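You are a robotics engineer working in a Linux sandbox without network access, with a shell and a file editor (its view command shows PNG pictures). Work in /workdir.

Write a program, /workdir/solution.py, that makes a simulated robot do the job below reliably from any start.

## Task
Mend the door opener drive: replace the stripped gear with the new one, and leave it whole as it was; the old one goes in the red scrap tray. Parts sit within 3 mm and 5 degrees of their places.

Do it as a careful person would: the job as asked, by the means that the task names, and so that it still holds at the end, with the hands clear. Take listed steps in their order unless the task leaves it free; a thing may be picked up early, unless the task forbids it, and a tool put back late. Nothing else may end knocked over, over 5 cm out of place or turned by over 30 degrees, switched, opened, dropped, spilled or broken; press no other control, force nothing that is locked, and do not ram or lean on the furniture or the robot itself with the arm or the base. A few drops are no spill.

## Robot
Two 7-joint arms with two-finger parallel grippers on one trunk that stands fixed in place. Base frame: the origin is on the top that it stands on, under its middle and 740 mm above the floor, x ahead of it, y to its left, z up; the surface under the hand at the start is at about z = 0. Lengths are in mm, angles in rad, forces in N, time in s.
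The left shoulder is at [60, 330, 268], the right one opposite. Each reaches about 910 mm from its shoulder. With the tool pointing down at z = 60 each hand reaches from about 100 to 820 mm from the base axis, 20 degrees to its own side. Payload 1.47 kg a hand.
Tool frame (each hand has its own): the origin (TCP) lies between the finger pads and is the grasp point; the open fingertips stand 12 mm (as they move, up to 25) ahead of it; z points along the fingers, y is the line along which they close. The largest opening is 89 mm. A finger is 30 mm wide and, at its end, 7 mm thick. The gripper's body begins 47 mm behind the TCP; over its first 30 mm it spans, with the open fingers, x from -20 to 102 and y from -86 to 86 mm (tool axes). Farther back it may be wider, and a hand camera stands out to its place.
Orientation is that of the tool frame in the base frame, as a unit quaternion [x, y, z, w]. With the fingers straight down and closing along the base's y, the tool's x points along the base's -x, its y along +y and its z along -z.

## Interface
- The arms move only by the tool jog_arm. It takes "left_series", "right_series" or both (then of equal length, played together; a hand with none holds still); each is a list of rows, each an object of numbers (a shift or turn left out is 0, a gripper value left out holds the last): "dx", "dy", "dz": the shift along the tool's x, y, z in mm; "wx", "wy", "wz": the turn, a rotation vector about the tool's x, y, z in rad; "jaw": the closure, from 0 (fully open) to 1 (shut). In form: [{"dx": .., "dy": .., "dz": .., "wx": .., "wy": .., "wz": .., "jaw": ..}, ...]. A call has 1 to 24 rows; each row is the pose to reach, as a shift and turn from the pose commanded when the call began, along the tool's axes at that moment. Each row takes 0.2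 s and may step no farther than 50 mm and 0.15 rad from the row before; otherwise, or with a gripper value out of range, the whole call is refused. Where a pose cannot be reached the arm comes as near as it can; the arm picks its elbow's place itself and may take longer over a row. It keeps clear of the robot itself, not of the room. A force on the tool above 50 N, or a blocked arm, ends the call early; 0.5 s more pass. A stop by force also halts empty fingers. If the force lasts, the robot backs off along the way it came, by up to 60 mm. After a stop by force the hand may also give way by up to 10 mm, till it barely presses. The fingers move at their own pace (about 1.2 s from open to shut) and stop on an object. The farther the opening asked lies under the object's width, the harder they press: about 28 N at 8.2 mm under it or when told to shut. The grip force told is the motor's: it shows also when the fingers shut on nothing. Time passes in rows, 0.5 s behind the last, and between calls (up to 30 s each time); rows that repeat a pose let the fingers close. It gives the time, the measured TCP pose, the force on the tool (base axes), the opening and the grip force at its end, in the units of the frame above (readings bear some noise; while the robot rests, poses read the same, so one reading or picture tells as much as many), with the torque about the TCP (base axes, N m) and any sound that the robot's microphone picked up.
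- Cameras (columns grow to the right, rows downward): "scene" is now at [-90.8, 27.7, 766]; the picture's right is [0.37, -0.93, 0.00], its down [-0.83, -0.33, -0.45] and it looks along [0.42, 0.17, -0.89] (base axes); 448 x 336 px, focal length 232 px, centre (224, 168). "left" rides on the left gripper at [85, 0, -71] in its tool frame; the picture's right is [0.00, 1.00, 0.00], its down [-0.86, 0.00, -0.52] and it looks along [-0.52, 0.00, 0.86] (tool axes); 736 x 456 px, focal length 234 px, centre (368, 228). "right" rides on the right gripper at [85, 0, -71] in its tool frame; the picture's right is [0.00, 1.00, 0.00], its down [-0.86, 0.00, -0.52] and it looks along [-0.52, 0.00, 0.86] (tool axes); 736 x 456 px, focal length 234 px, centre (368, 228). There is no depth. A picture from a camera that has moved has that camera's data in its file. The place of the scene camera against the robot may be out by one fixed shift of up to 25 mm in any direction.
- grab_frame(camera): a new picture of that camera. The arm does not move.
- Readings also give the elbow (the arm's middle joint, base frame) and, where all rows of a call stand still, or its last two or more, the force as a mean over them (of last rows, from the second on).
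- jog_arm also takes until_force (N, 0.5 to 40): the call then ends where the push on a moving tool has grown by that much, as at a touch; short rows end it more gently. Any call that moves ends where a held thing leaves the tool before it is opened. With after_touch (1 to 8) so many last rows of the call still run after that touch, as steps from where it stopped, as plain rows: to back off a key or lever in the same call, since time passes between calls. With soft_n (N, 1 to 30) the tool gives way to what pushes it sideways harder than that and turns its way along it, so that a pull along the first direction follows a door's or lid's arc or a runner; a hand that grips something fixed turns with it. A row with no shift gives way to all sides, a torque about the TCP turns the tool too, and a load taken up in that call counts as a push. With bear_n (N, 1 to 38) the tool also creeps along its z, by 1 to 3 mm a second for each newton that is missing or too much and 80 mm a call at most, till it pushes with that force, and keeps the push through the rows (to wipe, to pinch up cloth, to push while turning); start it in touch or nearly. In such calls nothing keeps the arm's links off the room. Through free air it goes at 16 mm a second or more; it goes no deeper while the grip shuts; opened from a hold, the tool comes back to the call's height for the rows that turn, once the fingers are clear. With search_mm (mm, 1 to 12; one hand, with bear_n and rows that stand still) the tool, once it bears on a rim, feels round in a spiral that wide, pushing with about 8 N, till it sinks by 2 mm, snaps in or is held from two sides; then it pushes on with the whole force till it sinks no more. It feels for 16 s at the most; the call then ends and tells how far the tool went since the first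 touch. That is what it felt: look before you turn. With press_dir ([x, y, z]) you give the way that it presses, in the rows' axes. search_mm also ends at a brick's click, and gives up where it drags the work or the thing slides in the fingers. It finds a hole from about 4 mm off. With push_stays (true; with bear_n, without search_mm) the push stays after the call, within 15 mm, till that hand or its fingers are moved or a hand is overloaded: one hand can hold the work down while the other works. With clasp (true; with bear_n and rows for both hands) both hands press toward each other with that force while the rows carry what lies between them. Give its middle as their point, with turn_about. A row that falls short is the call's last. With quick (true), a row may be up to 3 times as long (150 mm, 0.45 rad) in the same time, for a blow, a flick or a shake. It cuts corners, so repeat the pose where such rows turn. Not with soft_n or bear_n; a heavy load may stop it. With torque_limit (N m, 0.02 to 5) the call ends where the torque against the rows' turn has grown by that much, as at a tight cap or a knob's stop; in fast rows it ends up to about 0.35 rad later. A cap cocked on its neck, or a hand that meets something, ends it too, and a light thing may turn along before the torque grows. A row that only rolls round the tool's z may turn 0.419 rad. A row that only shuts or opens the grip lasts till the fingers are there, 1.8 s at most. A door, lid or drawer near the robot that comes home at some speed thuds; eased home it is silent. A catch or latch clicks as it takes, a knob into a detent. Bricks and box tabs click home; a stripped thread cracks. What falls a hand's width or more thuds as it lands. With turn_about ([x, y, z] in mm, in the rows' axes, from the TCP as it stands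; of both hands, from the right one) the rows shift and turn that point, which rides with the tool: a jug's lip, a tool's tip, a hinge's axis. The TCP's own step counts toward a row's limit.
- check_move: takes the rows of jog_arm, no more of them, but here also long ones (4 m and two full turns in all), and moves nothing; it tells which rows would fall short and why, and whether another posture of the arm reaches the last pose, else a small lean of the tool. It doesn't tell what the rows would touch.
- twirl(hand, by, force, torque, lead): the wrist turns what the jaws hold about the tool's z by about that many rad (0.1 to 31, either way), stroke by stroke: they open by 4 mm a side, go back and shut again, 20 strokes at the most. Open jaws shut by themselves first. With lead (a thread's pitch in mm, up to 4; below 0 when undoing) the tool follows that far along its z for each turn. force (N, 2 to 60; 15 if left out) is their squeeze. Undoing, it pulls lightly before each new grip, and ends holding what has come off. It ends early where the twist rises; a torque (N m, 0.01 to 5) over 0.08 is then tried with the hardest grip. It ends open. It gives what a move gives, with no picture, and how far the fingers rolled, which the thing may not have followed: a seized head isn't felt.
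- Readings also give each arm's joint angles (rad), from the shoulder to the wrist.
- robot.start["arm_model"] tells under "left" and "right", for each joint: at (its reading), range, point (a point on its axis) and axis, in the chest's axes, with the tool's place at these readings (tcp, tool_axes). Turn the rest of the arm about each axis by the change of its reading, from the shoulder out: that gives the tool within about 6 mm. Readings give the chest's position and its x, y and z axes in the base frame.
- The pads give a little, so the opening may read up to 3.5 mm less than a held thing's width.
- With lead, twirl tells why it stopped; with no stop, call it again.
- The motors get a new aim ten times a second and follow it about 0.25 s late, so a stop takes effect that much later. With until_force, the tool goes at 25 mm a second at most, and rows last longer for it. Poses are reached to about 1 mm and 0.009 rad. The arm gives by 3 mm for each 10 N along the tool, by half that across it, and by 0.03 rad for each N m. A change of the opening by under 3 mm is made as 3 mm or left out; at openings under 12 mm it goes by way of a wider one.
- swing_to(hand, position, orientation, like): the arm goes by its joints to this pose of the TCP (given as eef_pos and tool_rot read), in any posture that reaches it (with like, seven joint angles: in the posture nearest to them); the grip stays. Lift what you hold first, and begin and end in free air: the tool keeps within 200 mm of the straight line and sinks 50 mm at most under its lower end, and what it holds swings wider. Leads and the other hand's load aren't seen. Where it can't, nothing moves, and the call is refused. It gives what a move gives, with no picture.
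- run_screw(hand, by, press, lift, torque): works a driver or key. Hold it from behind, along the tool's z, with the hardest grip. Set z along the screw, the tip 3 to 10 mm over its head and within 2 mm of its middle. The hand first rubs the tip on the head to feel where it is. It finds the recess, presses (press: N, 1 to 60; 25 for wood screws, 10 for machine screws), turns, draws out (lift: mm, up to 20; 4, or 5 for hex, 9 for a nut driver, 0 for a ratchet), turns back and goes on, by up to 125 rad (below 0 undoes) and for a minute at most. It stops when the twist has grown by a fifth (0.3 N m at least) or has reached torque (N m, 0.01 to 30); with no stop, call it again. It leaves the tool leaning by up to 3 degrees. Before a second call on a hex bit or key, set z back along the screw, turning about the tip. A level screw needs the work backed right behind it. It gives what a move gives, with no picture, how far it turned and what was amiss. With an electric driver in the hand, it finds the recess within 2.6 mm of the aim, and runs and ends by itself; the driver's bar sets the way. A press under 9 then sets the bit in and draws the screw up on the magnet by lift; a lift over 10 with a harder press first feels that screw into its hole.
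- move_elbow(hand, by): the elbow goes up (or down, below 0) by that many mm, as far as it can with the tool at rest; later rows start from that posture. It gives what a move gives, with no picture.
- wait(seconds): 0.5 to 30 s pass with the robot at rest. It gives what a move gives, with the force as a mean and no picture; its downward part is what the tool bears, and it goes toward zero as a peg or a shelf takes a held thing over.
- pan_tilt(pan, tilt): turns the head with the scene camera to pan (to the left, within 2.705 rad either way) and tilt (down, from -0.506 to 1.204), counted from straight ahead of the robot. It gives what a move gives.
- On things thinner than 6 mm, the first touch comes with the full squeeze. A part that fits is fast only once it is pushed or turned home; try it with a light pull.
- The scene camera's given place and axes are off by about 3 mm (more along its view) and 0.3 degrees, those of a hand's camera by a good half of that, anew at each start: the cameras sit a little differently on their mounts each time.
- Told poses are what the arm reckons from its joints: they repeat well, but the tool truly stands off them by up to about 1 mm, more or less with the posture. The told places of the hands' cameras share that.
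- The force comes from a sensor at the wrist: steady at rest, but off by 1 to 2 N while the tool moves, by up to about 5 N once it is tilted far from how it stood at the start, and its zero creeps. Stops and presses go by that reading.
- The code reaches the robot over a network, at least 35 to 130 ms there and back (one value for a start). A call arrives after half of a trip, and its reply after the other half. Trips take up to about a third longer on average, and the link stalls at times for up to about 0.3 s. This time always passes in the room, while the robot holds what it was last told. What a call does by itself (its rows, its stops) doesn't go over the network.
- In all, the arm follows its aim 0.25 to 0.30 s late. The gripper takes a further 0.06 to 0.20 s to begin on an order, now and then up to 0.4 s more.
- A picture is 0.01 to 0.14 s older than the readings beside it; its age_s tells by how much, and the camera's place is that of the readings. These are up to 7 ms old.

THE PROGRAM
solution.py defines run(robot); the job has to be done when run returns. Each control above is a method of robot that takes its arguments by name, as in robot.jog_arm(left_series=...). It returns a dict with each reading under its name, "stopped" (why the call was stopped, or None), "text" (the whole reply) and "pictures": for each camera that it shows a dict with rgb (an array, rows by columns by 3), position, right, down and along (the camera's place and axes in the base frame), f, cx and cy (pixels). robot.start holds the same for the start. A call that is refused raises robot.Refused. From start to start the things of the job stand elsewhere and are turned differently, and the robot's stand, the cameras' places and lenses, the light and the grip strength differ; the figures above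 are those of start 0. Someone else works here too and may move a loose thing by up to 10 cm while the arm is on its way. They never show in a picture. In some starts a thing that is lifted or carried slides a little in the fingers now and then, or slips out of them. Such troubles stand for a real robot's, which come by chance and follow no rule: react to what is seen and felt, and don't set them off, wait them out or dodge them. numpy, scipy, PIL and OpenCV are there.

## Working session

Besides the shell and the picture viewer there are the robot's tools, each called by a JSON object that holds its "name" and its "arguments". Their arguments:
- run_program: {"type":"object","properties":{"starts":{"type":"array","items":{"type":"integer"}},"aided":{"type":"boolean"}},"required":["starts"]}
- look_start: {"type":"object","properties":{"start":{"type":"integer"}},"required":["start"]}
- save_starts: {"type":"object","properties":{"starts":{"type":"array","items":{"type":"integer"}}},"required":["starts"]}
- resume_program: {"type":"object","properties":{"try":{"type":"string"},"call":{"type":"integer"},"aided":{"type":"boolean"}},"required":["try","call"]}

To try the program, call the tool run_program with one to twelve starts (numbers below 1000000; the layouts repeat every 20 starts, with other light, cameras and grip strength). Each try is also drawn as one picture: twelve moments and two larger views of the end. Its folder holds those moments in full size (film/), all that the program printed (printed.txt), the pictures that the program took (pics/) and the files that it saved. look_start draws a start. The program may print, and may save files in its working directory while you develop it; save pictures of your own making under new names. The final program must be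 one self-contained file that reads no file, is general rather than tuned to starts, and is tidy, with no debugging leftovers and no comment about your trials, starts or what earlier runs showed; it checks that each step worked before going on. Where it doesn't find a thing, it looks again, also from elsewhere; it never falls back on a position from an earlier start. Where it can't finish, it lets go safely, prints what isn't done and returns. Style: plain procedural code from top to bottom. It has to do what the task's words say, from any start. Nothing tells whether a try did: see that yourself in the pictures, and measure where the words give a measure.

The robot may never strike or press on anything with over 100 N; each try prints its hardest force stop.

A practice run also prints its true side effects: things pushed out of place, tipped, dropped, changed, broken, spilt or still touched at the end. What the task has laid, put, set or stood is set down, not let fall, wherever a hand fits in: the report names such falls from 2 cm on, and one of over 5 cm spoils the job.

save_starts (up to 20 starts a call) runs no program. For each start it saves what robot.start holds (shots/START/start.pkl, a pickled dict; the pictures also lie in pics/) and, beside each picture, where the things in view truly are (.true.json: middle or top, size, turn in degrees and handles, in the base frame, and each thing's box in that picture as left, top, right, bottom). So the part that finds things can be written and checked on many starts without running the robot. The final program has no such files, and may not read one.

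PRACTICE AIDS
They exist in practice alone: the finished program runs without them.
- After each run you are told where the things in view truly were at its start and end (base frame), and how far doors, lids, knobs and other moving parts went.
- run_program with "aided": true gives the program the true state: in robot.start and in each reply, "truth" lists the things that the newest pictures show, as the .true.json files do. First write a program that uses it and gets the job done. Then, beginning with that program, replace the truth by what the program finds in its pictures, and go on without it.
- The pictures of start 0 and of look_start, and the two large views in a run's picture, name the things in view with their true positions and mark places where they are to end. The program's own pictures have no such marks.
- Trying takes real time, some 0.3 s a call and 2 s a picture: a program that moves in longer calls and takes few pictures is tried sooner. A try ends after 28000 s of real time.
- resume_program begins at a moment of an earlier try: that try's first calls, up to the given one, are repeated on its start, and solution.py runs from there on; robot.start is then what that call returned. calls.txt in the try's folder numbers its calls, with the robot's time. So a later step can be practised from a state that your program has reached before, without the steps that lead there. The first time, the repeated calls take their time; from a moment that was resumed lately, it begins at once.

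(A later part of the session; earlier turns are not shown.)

```bash
cd /workdir; cat mode.txt; ls; wc -l src/*.py; cat build.sh; cat tmp/sum.sh
```

```text
drop:new_gear:mat:over only:new_gear
build.sh
e1.py
e2.py
e3.py
e4.py
e5.py
e6.py
e7.py
e8.py
e9.py
ed.py
geo.py
kin.py
lib.py
main.py
mode.txt
mont.py
old_v1
pics
runs
shots
solution.py
src
start0
tmp
tv.py
  100 src/a_head.py
  139 src/b_see.py
  218 src/c_move.py
  123 src/d_map.py
  160 src/e_find.py
  361 src/f_job.py
  139 src/z_dev.py
 1240 total
#!/bin/bash
cd /workdir; cat src/[a-y]_*.py > main.py
if [ "$1" = final ]; then cp main.py solution.py; else cat main.py src/z_dev.py > solution.py; fi
python3 -c "import solution" && python3 -m pyflakes main.py 2>/dev/null; wc -l main.py
#!/bin/bash
# summary of a run's logs; second arg = extra pattern
for d in /workdir/runs/$1_start*; do echo "## $(basename $d) t=$(grep -E '^[0-9]+ [0-9.]+ ' $d/log.txt | tail -1 | cut -d' ' -f2)"; grep -E "^!!|Traceback|Error|home False|examined${2:+|$2}" $d/log.txt | sed 's/np.float64//g; s/array//g' | tr -s ' ' | cut -c1-170; done
```

```bash
cd /workdir; cat src/a_head.py src/b_see.py
```

```text
"""Replace the stripped gear of the door opener drive.

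Cap, pinion, bridge and collar come off the shaft and wait on the mat, the stripped
gear goes into the scrap tray, and the stack is built up again on the new gear.

Lengths are in mm, forces in N, angles in degrees.
A thing's place is (x, y, z, yaw, tilt): where its foot would be if it were stood upright
about its middle. A hand's pose is (x, y, z, yaw, pitch) of the TCP.
"""
from types import SimpleNamespace

import cv2
import numpy as np
from scipy.optimize import minimize
from scipy.spatial.transform import Rotation


class Unfinished(Exception):
    """The job can't be taken any further."""


class Setback(Exception):
    """A step did not go as planned, and has to be begun again."""


# ---------------------------------------------------------------- the things

def cylinder(radius, bottom, top):
    turns = np.linspace(0, 2 * np.pi, 32, endpoint=False)
    return np.array([[radius * np.cos(a), radius * np.sin(a), z] for a in turns for z in (bottom, top)])


def box(x0, x1, y0, y1, z0, z1, spacing=1000):
    """A box's corners or, with a spacing, a lattice of points that fills it."""
    ticks = [np.linspace(a, b, 2 + int(abs(b - a) / spacing)) for a, b in ((x0, x1), (y0, y1), (z0, z1))]
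    return np.stack(np.meshgrid(*ticks), -1).reshape(-1, 3)


def thing(colour, shape, bulk=None, **more):
    points = np.vstack(shape)
    return SimpleNamespace(colour=colour, shape=shape, bulk=bulk or shape, half=np.ptp(points[:, :2], axis=0) / 2,
                           height=points[:, 2].max(), **more)


# shape: convex pieces that show in the thing's colour; bulk: those that the hand must keep off;
# seat: height of its foot on the shaft; face: height over its foot of the face round its bore;
# width, grip: the jaws' opening on it and the fingertips' height over its foot.
GEAR = [cylinder(34, 0, 12.3), cylinder(13, 0, 30)]
BRIDGE = [box(-68, 68, -15, 15, 0, 10, 16), box(22, 43, -8, 8, 0, 20), box(-43, -22, -8, 8, 0, 20)]
TRAY = [np.vstack([cylinder(10, 0, 25) + [x, y, 0] for x in (-70, 70) for y in (-50, 50)])]
WALLS = [box(-80, 80, -60, 60, 0, 4), box(-80, -77, -60, 60, 0, 25), box(77, 80, -60, 60, 0, 25),
         box(-80, 80, -60, -57, 0, 25), box(-80, 80, 57, 60, 0, 25)]
PLATE, MOTOR = box(-86, 194, -63, 97, 0, 4), box(88, 165, 12, 85, 0, 62)
FITTINGS = [box(95, 172, -36, -4, 0, 35), box(-48, 90, 34, 56, 0, 42), box(-62, -42, -10, 10, 0, 78),
            box(42, 62, -10, 10, 0, 78), cylinder(14, 0, 22), cylinder(6, 0, 98.6)]
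THINGS = {
    'cap': thing('red', [cylinder(10.5, 0, 15)], seat=89, face=15, width=21, grip=1.5),
    'pinion': thing('blue', [cylinder(14.3, 0, 14)], seat=75, face=14, width=29.5, grip=1.5),
    'bridge': thing('black', BRIDGE, seat=65, face=10, width=30, grip=1.5),
    'collar': thing('bronze', [cylinder(11.5, 0, 12)], seat=52, face=12, width=23, grip=1.5),
    'stripped gear': thing('brown', GEAR, seat=22, face=30, width=26, grip=17),
    'new gear': thing('white', GEAR, seat=22, face=30, width=26, grip=17),
    'tray': thing('red', TRAY, WALLS),
    'drive': thing('not mat', [PLATE, MOTOR], [PLATE, MOTOR, *FITTINGS]),
}
STACK = ['cap', 'pinion', 'bridge', 'collar']
CLICKING = ['cap', 'bridge']
SHAFT_TOP = 98.6
FLOOR = 4          # thickness of the drive's plate and of the tray's bottom


def wrap(angle, period=360):
    return (angle + period / 2) % period - period / 2


def turn(yaw, tilt=0):
    (cy, ct), (sy, st) = np.cos(np.radians([yaw, tilt])), np.sin(np.radians([yaw, tilt]))
    return np.array([[cy * ct, -sy, cy * st], [sy * ct, cy, sy * st], [-st, 0, ct]])


def placed(name, place, pieces=None):
    """The pieces of a thing at a place."""
    axes, middle = turn(*place[3:]), np.array([0, 0, THINGS[name].height / 2])
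    return [(piece - middle) @ axes.T + middle + place[:3] for piece in pieces or THINGS[name].shape]


def lowest(name, place):
    return np.vstack(placed(name, place))[:, 2].min()


def beyond(name, place, points):
    """How far these points lie outside the footprint of a thing; below 0 inside it."""
    local = (np.asarray(points)[..., :2] - place[:2]) @ turn(place[3])[:2, :2]
    corners = THINGS[name].shape[0][:, :2]
    return np.maximum(corners.min(0) - local, local - corners.max(0)).max(-1)


def distance(one, other):
    """Measured on the level."""
    return np.linalg.norm(np.asarray(one)[..., :2] - np.asarray(other)[..., :2], axis=-1)


# ---------------------------------------------------------------- pictures

def project(view, points):
    """Pixel columns and rows of points in the base frame."""
    offset = np.asarray(points, float) - view.position
    depth = np.maximum(offset @ view.along, 1.0)
    return np.stack([view.cx - 0.5 + view.f * (offset @ view.right) / depth,
                     view.cy - 0.5 + view.f * (offset @ view.down) / depth], -1)


def on_level(view, pixels, z):
    """Where the rays through these pixels meet the level z."""
    slope = (np.asarray(pixels, float) + 0.5 - [view.cx, view.cy]) / view.f
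    rays = view.along + slope[..., :1] * view.right + slope[..., 1:] * view.down
    return view.position + rays * (z - view.position[2]) / np.minimum(rays[..., 2:], -1e-3)


def colour_masks(rgb):
    """Sort the pixels by their colour against the mat's, which takes out the light's cast."""
    logs = np.log(cv2.GaussianBlur(rgb.astype(np.float32), (0, 0), 0.7) + 6)
    green = np.clip(logs[..., 1] - (logs[..., 0] + logs[..., 2]) / 2, -0.02, 0.26)
    _, greener = cv2.threshold(((green + 0.02) * 900).astype(np.uint8), 0, 1, cv2.THRESH_OTSU)
    r, g, b = np.moveaxis(logs - np.median(logs[greener > 0], axis=0), -1, 0)
    red, blue, light = r - g, b - g, (r + g + b) / 3
    pale, warm = (red + blue) / 2, red - blue
    mat = (pale < 0.085) & (pale > -0.12) & (abs(warm) < 0.2) & (light > -2.0) & (light < 0.6)
    grey = ~mat & (abs(warm) < 0.25) & (pale < 0.45)
    glaring_red = (red > 0.45) & (blue > -0.02) & (light > -0.3)
    glaring_blue = (warm < -0.28) & (light > -0.2)
    glaring_bronze = (red > 0.1) & (red < 0.33) & (blue < 0.04) & (warm > 0.12) & (light > 0.25)
    return {'mat': mat, 'not mat': ~mat,
            'red': (red > 0.7) & (blue > -0.22) | glaring_red,
            'blue': (blue > 0.5) & (warm < -0.45) | glaring_blue,
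            'bronze': (blue < -0.2) & (warm > 0.45) & (red > 0.03) & (red < 1.3) | glaring_bronze,
            'brown': (warm > 0.25) & (red > 0.2) & (red < 0.75) & (blue < 0.1),
            'white': grey & (light > -0.3),
            'black': grey & (light < 0.1)}


def own_hand(view, width):
    """Mask of the pixels that the fingers and the gripper's body hide."""
    rows, columns = view.rgb.shape[:2]
    mask = np.zeros((rows, columns), np.uint8)
    mask[int(view.cy + 0.71 * view.f):] = 1
    inner, top = (0.0042 + 8e-6 * width) * width, 0.055 + 1e-5 * width ** 2
    wedge = np.array([[inner - 0.02, top], [inner + 0.1, top], [inner + 0.27, 0.39], [inner + 0.48, 0.54],
                      [inner + 0.78, 0.72], [inner + 0.04, 0.72], [0.85 * inner, 0.3]])
    for side in (-1, 1):
        cv2.fillPoly(mask, [np.int32(wedge * [side, 1] * view.f + [view.cx, view.cy])], 1)
    return mask > 0


def read_picture(picture, width):
    view = SimpleNamespace(**picture)
    for key in ('position', 'right', 'down', 'along'):
        setattr(view, key, np.array(picture[key], float))
    view.hidden = own_hand(view, width)
    view.masks = colour_masks(view.rgb)
    return view


def window_on(view, name, place):
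    """The part of a picture round a thing: +1 where it shows the thing's colour, -1 where not, 0 where hidden."""
    pixels = project(view, np.vstack(placed(name, place)))
    extent = np.ptp(pixels, axis=0).max()
    limit = np.array(view.hidden.shape[::-1])
    low = np.clip(pixels.min(0) - 8 - 0.25 * extent, 0, limit - 8).astype(int)
    high = np.clip(pixels.max(0) + 8 + 0.25 * extent, low + 8, limit).astype(int)
    cut = np.s_[low[1]:high[1], low[0]:high[0]]
    found = (view.masks[THINGS[name].colour][cut] & ~view.hidden[cut]).astype(np.uint8)
    contours, nesting = cv2.findContours(found, cv2.RETR_CCOMP, cv2.CHAIN_APPROX_SIMPLE)
    holes = [c for i, c in enumerate(contours) if nesting[0, i, 3] >= 0 and cv2.contourArea(c) < 0.3 * extent ** 2]
    cv2.drawContours(found, holes, -1, 1, cv2.FILLED)
    zoom = int(np.clip(400 // (high - low).max(), 1, 4))
    gain = cv2.resize(np.where(view.hidden[cut], 0, 2.0 * found - 1).astype(np.float32), None, fx=zoom, fy=zoom)
    return SimpleNamespace(view=view, corner=low, zoom=zoom, extent=extent, gain=gain)


def silhouette(window, pieces):
    mask = np.zeros(window.gain.shape, np.uint8)
    for piece in pieces:
        pixels = (project(window.view, piece) - window.corner + 0.5) * window.zoom - 0.5
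        cv2.fillConvexPoly(mask, cv2.convexHull(np.int32(np.clip(pixels, -9000, 9000) * 16)), 1, cv2.LINE_8, 4)
    return mask


def agreement(window, pieces):
    """From 0 to 1: how well the colour fills the silhouette and keeps within it."""
    inside = silhouette(window, pieces)
    near = cv2.distanceTransform(1 - inside, cv2.DIST_L2, 3) < window.zoom * (2 + 0.12 * window.extent)
    inside = inside > 0
    hit, missed = (window.gain[inside] > 0).sum(), (window.gain[inside] < 0).sum()
    spilt = (window.gain[near & ~inside] > 0).sum()
    whole = cv2.contourArea(cv2.convexHull(np.float32(project(window.view, np.vstack(pieces))))) * window.zoom ** 2
    return hit / max(hit + missed + spilt, 0.75 * whole, 1)


def match(views, name, place, free):
    """Shift the free numbers of a place till the silhouettes cover the colour best. Gives place and agreement."""
    place = np.array(place, float)
    windows = [window_on(view, name, place) for view in views]
    angle = max(1.0, 57 / THINGS[name].half[0])
    steps = np.array([1, 1, 1, angle, angle])[free]

    def uncovered(values):
        place[free] = values * steps
        pieces = placed(name, place)
        return -sum(float(w.gain[silhouette(w, pieces) > 0].sum()) / w.zoom ** 2 for w in windows)

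    values = place[free] / steps
    for size in (4.0, 1.0):
        simplex = values + np.vstack([np.zeros(len(free)), size * np.eye(len(free))])
        values = minimize(uncovered, values, method='Nelder-Mead',
                          options={'initial_simplex': simplex, 'xatol': 0.1, 'fatol': 1e9}).x
    place[free] = values * steps
    return place, np.mean([agreement(window, placed(name, place)) for window in windows])


def on_the_level(name):
    """Which numbers of a place can be told from one picture."""
    return [0, 1, 3] if np.ptp(THINGS[name].half) > 1 else [0, 1]


def candidates(view, name, z):
    """All places with their foot on the level z where the thing may stand, the likeliest first."""
    item = THINGS[name]
    mask = (view.masks[item.colour] & ~view.hidden).astype(np.uint8)
    found = []
    for contour in cv2.findContours(mask, cv2.RETR_EXTERNAL, cv2.CHAIN_APPROX_NONE)[0]:
        if len(contour) < 12:
            continue
        ground = on_level(view, contour[:, 0], z + item.shape[0][:, 2].mean())[:, :2].astype(np.float32)
        centre, sides, angle = cv2.minAreaRect(ground)
        if item.half[0] < max(sides) < 3.2 * item.half[0] + item.height and min(sides) > 0.8 * item.half[1]:
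            yaw = angle + (90 if sides[1] > sides[0] else 0)
            found.append(match([view], name, [*centre, z, yaw, 0], on_the_level(name)))
    return sorted(found, key=lambda entry: -entry[1])
```

```bash
cd /workdir; cat src/c_move.py src/d_map.py
```

```text
# ---------------------------------------------------------------- the arms

TIP = 25           # the fingertips stand this far ahead of the TCP
OPEN = 89          # the jaws' largest opening
TRAVEL = 152       # at this height of the TCP, hand and load clear the drive
REACH = (225, 660)  # of the wrist from the arm's foot
REST = {'left': ([330, 520, 320], [-0.2, -0.6, -0.3, 2.3, -0.15, 1.45, 1.15]),
        'right': ([270, -480, 350], [-0.1, -0.75, -0.3, 2.25, -0.2, 1.55, -1.9])}


def tool_axes(yaw, pitch=0):
    """The tool pointing down. The jaws close on the level; a pitch raises the camera's side."""
    return turn(yaw, pitch + 180)


def note(job, reply):
    job.last = reply
    job.sounds += str(reply.get('heard') or '')
    return reply


def reading(job, key):
    return np.array(job.last[f'{job.hand}_{key}'], float)


def aimed(job):
    """The commanded pose of the working hand."""
    return job.aim[job.hand].copy()


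def take_measured_pose(job):
    """Count from where the tool really is. A slight lean is left for the next rows to take out."""
    axes = job.axes[job.hand] = Rotation.from_quat(reading(job, 'tool_rot')).as_matrix()
    yaw = aimed(job)[3] + wrap(np.degrees(np.arctan2(-axes[0, 1], axes[1, 1])) - aimed(job)[3])
    pitch = np.degrees(np.arctan2(axes[2, 0], -axes[2, 2]))
    job.aim[job.hand] = np.array([*reading(job, 'eef_pos'), yaw, 5 * round(pitch / 5)])


def look(job):
    picture = job.robot.grab_frame(camera=job.hand)['pictures'][job.hand]
    return read_picture(picture, float(reading(job, 'grip_width')))


def rows_to(job, poses):
    """Rows from the commanded pose through these poses."""
    start, axes = aimed(job), job.axes[job.hand]
    lean = Rotation.from_matrix(tool_axes(*start[3:]).T @ axes).as_rotvec()
    rows = []
    for index, pose in enumerate(poses):
        left = max(0.0, 1 - 0.03 * (index + 1) / max(np.linalg.norm(lean), 1e-6))
        spin = Rotation.from_matrix(axes.T @ tool_axes(*pose[3:])) * Rotation.from_rotvec(lean * left)
        values = map(float, [*axes.T @ (pose[:3] - start[:3]), *spin.as_rotvec()])
        rows.append(dict(zip(('dx', 'dy', 'dz', 'wx', 'wy', 'wz'), values)))
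    return rows


def play(job, poses, width=None, **options):
    """One jog through these poses. Tells whether it ended at a touch that was asked for."""
    start, end, rows = aimed(job), np.array(poses[-1], float), rows_to(job, poses)
    if width is not None:
        rows = [dict(row, jaw=float(np.clip(1 - width / 89.3, 0, 1))) for row in rows]
    reply = note(job, job.robot.jog_arm(**{f'{job.hand}_series': rows}, **options))
    touched = 'as was asked' in (reply['stopped'] or '')
    fault = 'out of reach' if 'out of reach' in reply['text'] else None if touched else reply['stopped']
    if touched:
        direction = (end - start)[:3] / max(np.linalg.norm((end - start)[:3]), 1e-6)
        end[:3] = start[:3] + direction * (direction @ (reading(job, 'eef_pos') - start[:3]))
    job.aim[job.hand] = end
    job.axes[job.hand] = job.axes[job.hand] @ Rotation.from_rotvec([rows[-1][k] for k in ('wx', 'wy', 'wz')]).as_matrix()
    if fault or 'bear_n' in options:
        take_measured_pose(job)
    if job.held and reading(job, 'grip_width') < job.width - 6:
        name = job.held
        job.places[name], job.held = held_place(job), None
        raise Setback(f'the {name} slipped out of the fingers')
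    if fault and 'bear_n' not in options:
        raise Setback(f'the {job.hand} arm did not get where it was sent: {fault}')
    return touched


def held_place(job, pose=None):
    """Where the held part is, or would be with the hand at a given pose."""
    if pose is None:
        pose = np.array([*reading(job, 'eef_pos'), *aimed(job)[3:]])
    middle = pose[:3] + tool_axes(*pose[3:]) @ job.offset
    return np.array([*middle - [0, 0, THINGS[job.held].height / 2], pose[3], pose[4] - job.slant])


def way(job, start, goal, count):
    """Poses along a straight line that is bent only to keep off the arm's own foot."""
    base = job.bases[job.hand]
    poses = np.linspace(start, goal, count + 1)
    radius = distance(poses, base)[:, None]
    poses[:, :2] = base + (poses[:, :2] - base) * np.maximum(1, min(REACH[0], radius[0, 0], radius[-1, 0]) / radius)
    return poses


def changed(pose, xy=None, z=None, yaw=None, pitch=None):
    pose = np.array(pose, float)
    for where, value in ((slice(2), None if xy is None else xy[:2]), (2, z), (3, yaw), (4, pitch)):
        if value is not None:
            pose[where] = value
    return pose


def move_to(job, goal, width=None, step=30.0, **options):
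    """Go to a pose, no farther than a step in a row. Tells whether it touched."""
    count = int(np.linalg.norm((goal - aimed(job))[3:]) / 6.5) + 1
    while np.linalg.norm(np.diff(way(job, aimed(job), goal, count)[:, :3], axis=0), axis=1).max() > step:
        count += 1
    poses = way(job, aimed(job), goal, count)
    return any(play(job, poses[first:first + 24], width, **options) for first in range(1, count + 1, 24))


def move(job, xy=None, z=None, **options):
    return move_to(job, changed(aimed(job), xy, z), **options)


def jaws(job, width):
    """Open the jaws to this width, or shut them with 0. Gives the opening reached."""
    play(job, [aimed(job)], width)
    return float(reading(job, 'grip_width'))


def settle(job):
    """In free air, take out what the tool stands off its commanded pose."""
    goal = aimed(job)
    for _ in range(2):
        askew = Rotation.from_quat(reading(job, 'tool_rot')).inv() * Rotation.from_matrix(tool_axes(*goal[3:]))
        if np.linalg.norm(reading(job, 'eef_pos') - goal[:3]) < 1.1 and askew.magnitude() < 0.012:
            return
        take_measured_pose(job)
        move_to(job, goal)


def lower(job, z, slow=0.0, force=3.0):
    """Feel the way down to z, slowly over the last stretch. Tells whether something was touched."""
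    if aimed(job)[2] > z + slow + 1 and move(job, z=z + slow, step=4.0, until_force=force):
        return True
    return slow > 0 and move(job, z=z, step=1.8, until_force=force)


def rise(job, z=TRAVEL):
    if aimed(job)[2] < z - 3:
        move(job, z=z, step=8.0 if job.held else 20.0)


def legs(job, pose):
    """The corners of the way to a pose, or to the travelling height over it. The hand turns only while it points down."""
    up, over = (changed(end, z=max(end[2], TRAVEL)) for end in (aimed(job), pose))
    if not (up[4] or over[4]):
        return [over]
    corners = [changed(usual_pose(job, job.hand, end, end[2]), yaw=end[3]) for end in (up, over)]
    return corners[:bool(up[4])] + corners[1:] + [over][:bool(over[4])]


def travel(job, pose, width=None):
    rise(job)
    for corner in legs(job, pose):
        move_to(job, corner, width, step=22.0 if job.held else 35.0)
    if pose[2] <= TRAVEL:
        settle(job)


def can_travel(job, pose):
    """Whether the working arm could travel to this pose and go down to it."""
    corners = legs(job, pose)
    poses = [changed(aimed(job), z=max(aimed(job)[2], TRAVEL))]
    for corner in corners:
        poses.extend(way(job, poses[-1], corner, 18 // len(corners))[1:])
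    poses.extend(np.linspace(poses[-1], pose, 6)[1:])
    return 'every row is in reach' in job.robot.check_move(**{f'{job.hand}_series': rows_to(job, poses)})['text']


def stretch(job, hand, pose):
    """How far the wrist would stand outside its reach; below 0 within it."""
    radius = distance(pose[:3] - 200 * tool_axes(*pose[3:])[:, 2], job.bases[hand])
    return max(REACH[0] - radius, radius - REACH[1])


def yaw_range(job, hand, xy):
    """The yaws that the wrist takes with ease with the tool at xy."""
    x, y = xy[:2] - job.bases[hand]
    azimuth = np.degrees(np.arctan2(y, x))
    return azimuth - 295, azimuth - 40


def usual_pose(job, hand, xy, z=TRAVEL):
    """Pointing down at xy, or as near to it as the arm comes."""
    base = job.bases[hand]
    xy = base + (xy[:2] - base) * np.clip(distance(xy, base), *REACH) / distance(xy, base)
    return np.array([*xy, z, np.clip(-90, *yaw_range(job, hand, xy)), 0])


def hand_for(job, xy):
    """The left hand, unless this point lies too far from it."""
    return 'right' if distance(xy, job.bases['left']) > REACH[1] + 25 and xy[1] < 0 else 'left'


def use_hand(job, hand):
    """Change hands; the other one goes to rest."""
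    if hand != job.hand:
        travel(job, np.array([*REST[job.hand][0], -90, 0]))
        job.hand = hand


def take_posture(job):
    """Bring both arms to rest, in the posture that leaves the wrists free to turn."""
    for job.hand in ('right', 'left'):
        take_measured_pose(job)
        at = aimed(job)
        move(job, [min(at[0], 340), at[1]], max(at[2], 350))
        position, joints = REST[job.hand]
        note(job, job.robot.swing_to(hand=job.hand, position=position, like=joints,
                                     orientation=Rotation.from_matrix(tool_axes(-90)).as_quat().tolist()))
        take_measured_pose(job)


# ---------------------------------------------------------------- what lies where

CELL = 2.5
GRID = np.stack(np.meshgrid(np.arange(0, 760, CELL), np.arange(-650, 950, CELL), indexing='ij'), -1)
LEVELS = np.r_[-1000, 0:40:2, 40:120:8, 120:300:30]
STATIONS = np.array([(330, 500), (330, 280), (310, 60), (280, -160)])
MORE_STATIONS = np.array([(380, -60), (400, 170), (400, 400), (250, 620)])


def cells(points):
    """The map's rows and columns of these points."""
    index = np.round((np.asarray(points)[..., :2] - GRID[0, 0]) / CELL).astype(int)
    return np.clip(index[..., 0], 0, GRID.shape[0] - 1), np.clip(index[..., 1], 0, GRID.shape[1] - 1)


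def mat_in(view):
    """Map of the cells where this picture shows bare mat."""
    pixels = np.float32(project(view, np.dstack([GRID, np.zeros(GRID.shape[:2])])))
    bare = (view.masks['mat'] & ~view.hidden).astype(np.uint8)
    return cv2.remap(cv2.medianBlur(bare, 5), pixels[..., 0], pixels[..., 1], cv2.INTER_NEAREST) > 0


def stands_free(job, name, place):
    """From 0 to 1: how well the map shows this thing's footprint with bare mat around it."""
    outside, mat = beyond(name, place, GRID[::2, ::2]), job.mat[::2, ::2]
    return (1 - mat[outside < -8].mean()) * mat[(outside > 8) & (outside < 25)].mean()


def find_drive(job, views):
    """The drive is the plate on the mat that carries the red cap."""
    caps = [place for view in views for place, fit in candidates(view, 'cap', THINGS['cap'].seat)
            if fit > 0.6 and 100 < place[0] < 600 and -400 < place[1] < 700]
    places = [np.array([*cap[:2], 0, yaw, 0]) for cap in caps for yaw in range(-270, 90, 6)]
    scores = [stands_free(job, 'drive', place) for place in places]
    return places[np.argmax(scores)] if max(scores, default=0) > 0.55 else None


def find_on_mat(job, views, name):
    found = [(fit, place) for view in views for place, fit in candidates(view, name, 0)
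             if fit > 0.72 and 80 < place[0] < 700 and -560 < place[1] < 860 and stands_free(job, name, place) > 0.4]
    return max(found, key=lambda entry: entry[0])[1] if found else None


def survey(job):
    """Map the mat from above, and find the drive, the tray and the new gear."""
    views = []
    for stations in (STATIONS, MORE_STATIONS):
        for station in stations:
            travel(job, usual_pose(job, 'left', station, 320))
            views.append(look(job))
        job.mat = np.any([mat_in(view) for view in views], axis=0)
        job.places = {'drive': find_drive(job, views), 'tray': find_on_mat(job, views, 'tray'),
                      'new gear': find_on_mat(job, views, 'new gear')}
        missing = [name for name, place in job.places.items() if place is None]
        if not missing:
            break
    else:
        raise Unfinished('not found: ' + ', '.join(missing))
    other = ~job.mat
    for name, place in job.places.items():
        other &= beyond(name, place, GRID) > 18
    other = cv2.morphologyEx(other.astype(np.uint8), cv2.MORPH_OPEN, np.ones((9, 9), np.uint8))
    # Other things on the mat count as rising steeply from the side that faces the robot, as the leaflet does.
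    depth = np.zeros(other.shape)
    for row in range(1, len(depth)):
        depth[row] = (depth[row - 1] + CELL) * other[row]
    depth *= np.cumsum(job.mat, axis=0) > 60
    job.others = other * np.clip(2.8 * cv2.dilate(depth, np.ones((1, 13), np.uint8)) + 20, 80, 280)


def seat_of(job, name):
    return changed(job.places['drive'], z=THINGS[name].seat)


def shaft_pose(job, z=TRAVEL):
    """The left hand over the shaft, its jaws closing across the bridge."""
    drive = job.places['drive']
    low, high = yaw_range(job, 'left', drive)
    yaw = low + (drive[3] - low) % 360
    return changed(drive, z=z, yaw=yaw if yaw <= high + 20 else yaw - 180)


def measure_drive(job):
    """From close by, take the shaft's place from the cap and the drive's yaw from its plate."""
    for height in (185, 165, TRAVEL, TRAVEL):
        travel(job, shaft_pose(job, height), 46)
        view = look(job)
        cap, cap_fit = match([view], 'cap', seat_of(job, 'cap'), [0, 1])
        plate, plate_fit = match([view], 'drive', job.places['drive'], [0, 1, 3])
        if cap_fit > 0.75 and plate_fit > 0.6:
            job.places['drive'] = changed(plate, cap)
            if height == TRAVEL:
                return job.places.update({name: seat_of(job, name) for name in job.on_shaft})
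    raise Unfinished('the cap on the shaft could not be made out')


def room_without(job, left_out):
    """For each of the LEVELS, a map of the distance to what stands higher than it; below 0 within that."""
    heights = job.others.copy()
    for name, place in job.places.items():
        for piece in placed(name, place, THINGS[name].bulk) if name != left_out else []:
            footprint = cv2.convexHull(np.int32(np.stack(cells(piece)[::-1], -1)))
            heights = np.maximum(heights, cv2.fillConvexPoly(np.zeros_like(heights), footprint, piece[:, 2].max()))
    free = np.uint8(heights <= LEVELS[:, None, None])
    to_things, to_free = (np.array([cv2.distanceTransform(level, cv2.DIST_L2, 3) for level in side])
                          for side in (free, 1 - free))
    return CELL * (to_things - np.minimum(to_free, 20))


def hand_shape(width):
    """Points that fill the hand with its jaws so far open, in tool axes."""
    inner = width / 2
    finger = np.vstack([box(-15, 15, inner, inner + 8, 5, TIP, 6), box(-17, 17, inner, inner + 22, -17, 5, 8)])
    return np.vstack([finger, finger * [1, -1, 1], box(-20, 20, -70, 70, -43, -17, 14),
                      box(-25, 115, -88, 88, -77, -45, 18), box(-50, 120, -60, 60, -230, -77, 30)])


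def clearance(room, pose, shape):
    """The least gap on the level between a shape that rides with the tool and the things around."""
    points = shape @ tool_axes(*pose[3:]).T + pose[:3]
    return room[(np.searchsorted(LEVELS, points[:, 2], 'right') - 1, *cells(points))].min()
```

```bash
cd /workdir; cat src/e_find.py
```

```text
# ---------------------------------------------------------------- finding a part again

# The tilts at which a part comes to rest on the level, as far as its silhouette tells them apart.
RESTING = {'cap': (0, 90), 'pinion': (0, 90), 'collar': (0, 90), 'bridge': (0, 180),
           'stripped gear': (0, 144, 180), 'new gear': (0, 144, 180)}
LOOKALIKES = {'cap': 'tray', 'collar': 'stripped gear', 'new gear': 'drive'}


def look_for(job, name):
    """A picture in which the big thing that has this part's colour counts as hidden."""
    view = look(job)
    if name in LOOKALIKES:
        whole = SimpleNamespace(view=view, corner=0, zoom=1, gain=view.hidden)
        other = silhouette(whole, placed(LOOKALIKES[name], job.places[LOOKALIKES[name]]))
        view.hidden |= cv2.dilate(other, np.ones((7, 7), np.uint8)) > 0
    return view


def look_again(job, name, allowed):
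    """Check that a loose thing still lies at its place, and correct the place."""
    old = job.places[name]
    place, fit = match([look_for(job, name)], name, old, on_the_level(name))
    if fit < 0.45 or distance(place, old) > allowed:
        raise Setback(f'the {name} is no longer where it was')
    if fit > 0.7:
        job.places[name] = place


def views_around(job, name, near):
    """Pictures of a place from three sides, square to its yaw, from as low as the hand safely goes."""
    room, shape, views = room_without(job, name), hand_shape(OPEN), []
    high = yaw_range(job, job.hand, near)[1] + 10
    yaws = high - (high - near[3]) % 90 - np.array([0, 90, 180])
    for yaw in yaws if abs(yaws[0] - aimed(job)[3]) < abs(yaws[-1] - aimed(job)[3]) else yaws[::-1]:
        over = changed(usual_pose(job, job.hand, near[:2] + 45 * tool_axes(yaw)[:2, 0]), yaw=yaw)
        poses = [pose for pose in (changed(over, z=z) for z in (90, TRAVEL, 230, 310)) if clearance(room, pose, shape) > 15]
        if poses and can_travel(job, poses[0]):
            travel(job, poses[0], OPEN)
            lower(job, poses[0][2])
            views.append(look_for(job, name))
    return views


def sample(image, view, points):
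    pixels = np.float32(project(view, points)).reshape(-1, 1, 2)
    return cv2.remap(np.float32(image), pixels, None, cv2.INTER_LINEAR).ravel()


def locate(views, name, near):
    """The point about there at which all pictures show a patch of the part's colour and size."""
    item = THINGS[name]
    points = box(-40, 40, -40, 40, 4, 104, 4) + [*near[:2], 0]
    score = -0.003 * distance(points, near)
    for view in views:
        size = view.f * item.half[1] / np.linalg.norm(view.position - near[:3])
        mask = np.float32(view.masks[item.colour] & ~view.hidden)
        score += sample(cv2.GaussianBlur(mask, (0, 0), 0.8 * size) - cv2.GaussianBlur(mask, (0, 0), 2 * size), view, points)
    return points[np.argmax(score)]


def top_shows(views, place):
    """Whether the cap's closed end is where this place has it: the other end shows its dark bore."""
    vote = 0.0
    for view in views:
        seen, fit = match([view], 'cap', place, [0, 1])
        axis = turn(*place[3:])[:, 2]
        facing = axis @ (view.position - seen[:3]) / np.linalg.norm(view.position - seen[:3])
        level = 15.0 * (facing > 0)
        ring, bore = (np.median(sample(view.rgb[..., 0], view, placed('cap', seen, [cylinder(radius, level, level)])[0]))
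                      for radius in (8.3, 2.0))
        vote += (fit > 0.7) * facing * abs(facing) * np.clip(bore / max(ring, 1) - 0.88, -0.2, 0.2)
    return vote >= 0


def fitted(views, name, place, free):
    """Match a place in all pictures. Its agreement is that of the best two, each forgiven a small shift."""
    place = match(views, name, place, free)[0]
    alone = [match([view], name, place, [0, 1]) for view in views]
    return place, np.mean(sorted(fit - 0.01 * distance(seen, place) for seen, fit in alone)[-2:])


def doubt(job, name, tilt):
    """What speaks against a tilt. A gear's outline hardly tells which side is up, so failed grips count too."""
    if 'gear' not in name:
        return 0.01 * (tilt != 0)
    return 0.045 * (tilt != 0) + 0.08 * sum((tilt == 0) == (abs(failed) < 60) for failed in job.failed_tilts)


def place_in(job, views, name, near):
    """The place of a part that may lie in any way, and how well it agrees with these pictures."""
    middle = locate(views, name, near) - [0, 0, THINGS[name].height / 2]
    if name == 'bridge':
        middle = match(views, name, [*middle, near[3], 0], [0, 1, 3])[0][:3]
    off_drive = beyond('drive', job.places['drive'], middle)
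    level = FLOOR * (min(off_drive, beyond('tray', job.places['tray'], middle)) < 0)
    found = []
    for tilt in RESTING[name]:
        round_ = tilt % 180 == 0 and name != 'bridge'
        for yaw in [near[3]] if round_ else near[3] + np.arange(0, 360 if tilt % 90 else 180, 45):
            z = level - lowest(name, np.array([0, 0, 0, 0, tilt]))
            place, fit = fitted(views, name, [*middle[:2], z, yaw, tilt], [0, 1] if round_ else [0, 1, 3])
            found.append((fit - doubt(job, name, tilt), place, fit))
            if off_drive < THINGS[name].half[0]:
                place, fit = fitted(views, name, [*middle, yaw, tilt], [0, 1, 2] if round_ else [0, 1, 2, 3, 4])
                found.append((fit - doubt(job, name, tilt) - (0.04 if round_ else 0.07), place, fit - 0.04))
    _, place, fit = max(found, key=lambda entry: entry[0])
    if name == 'cap' and not top_shows(views, place):
        place[4] += 180
    place[4] = wrap(place[4])
    return place, fit


def examine(job, name, place):
    """Find out how a part lies. A cap on its side gets a second round, so that its ends are seen."""
    use_hand(job, hand_for(job, place))
    fit = 0.0
    for _ in range(2):
        views = views_around(job, name, place)
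        if views:
            place, fit = place_in(job, views, name, place)
        if name != 'cap' or place[4] % 180 == 0 or fit < 0.65:
            break
    return place, fit


def may_lie_at(job, name, place):
    """A loose thing lies on the mat, on the drive or in the tray, and not in a picture on the leaflet."""
    around = job.mat[::2, ::2][abs(beyond(name, place, GRID[::2, ::2]) - 15) < 8]
    return around.size and around.mean() > 0.3 or any(beyond(other, job.places[other], place) < 10 for other in ('drive', 'tray'))


def search(job, name):
    """Look for a loose thing, first about its last place, then all over the mat."""
    last, tried = job.places[name], []
    stations = sorted([*STATIONS, *MORE_STATIONS], key=lambda xy: distance(xy, last))
    for xy, z, about in [(last, TRAVEL + 50, 0), (last, 320, 180), *((xy, 320, 0) for xy in stations)]:
        if not job.held:
            use_hand(job, hand_for(job, xy))
        pose = usual_pose(job, job.hand, xy, z)
        pose[3] = max(pose[3] - about, yaw_range(job, job.hand, pose)[0])
        if not can_travel(job, pose):
            continue
        travel(job, pose, None if job.held else OPEN)
        view = look_for(job, name)
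        job.mat |= mat_in(view)
        job.others[job.mat] = 0
        guesses = [(place, fit) for place, fit in candidates(view, name, 0) if fit > 0.35
                   and may_lie_at(job, name, place) and sum(distance(place, other) < 30 for other in tried) < 2]
        for place, fit in guesses[:2]:
            tried.append(place)
            place[3] = last[3] + wrap(place[3] - last[3], 180) * (3 in on_the_level(name))
            if name != 'tray':
                place, fit = examine(job, name, place)
            if fit > 0.65:
                job.places[name] = place
                job.others[beyond(name, place, GRID) < 8 + THINGS[name].height / 2] = 0
                return
    raise Unfinished(f'the {name} could not be found')
```

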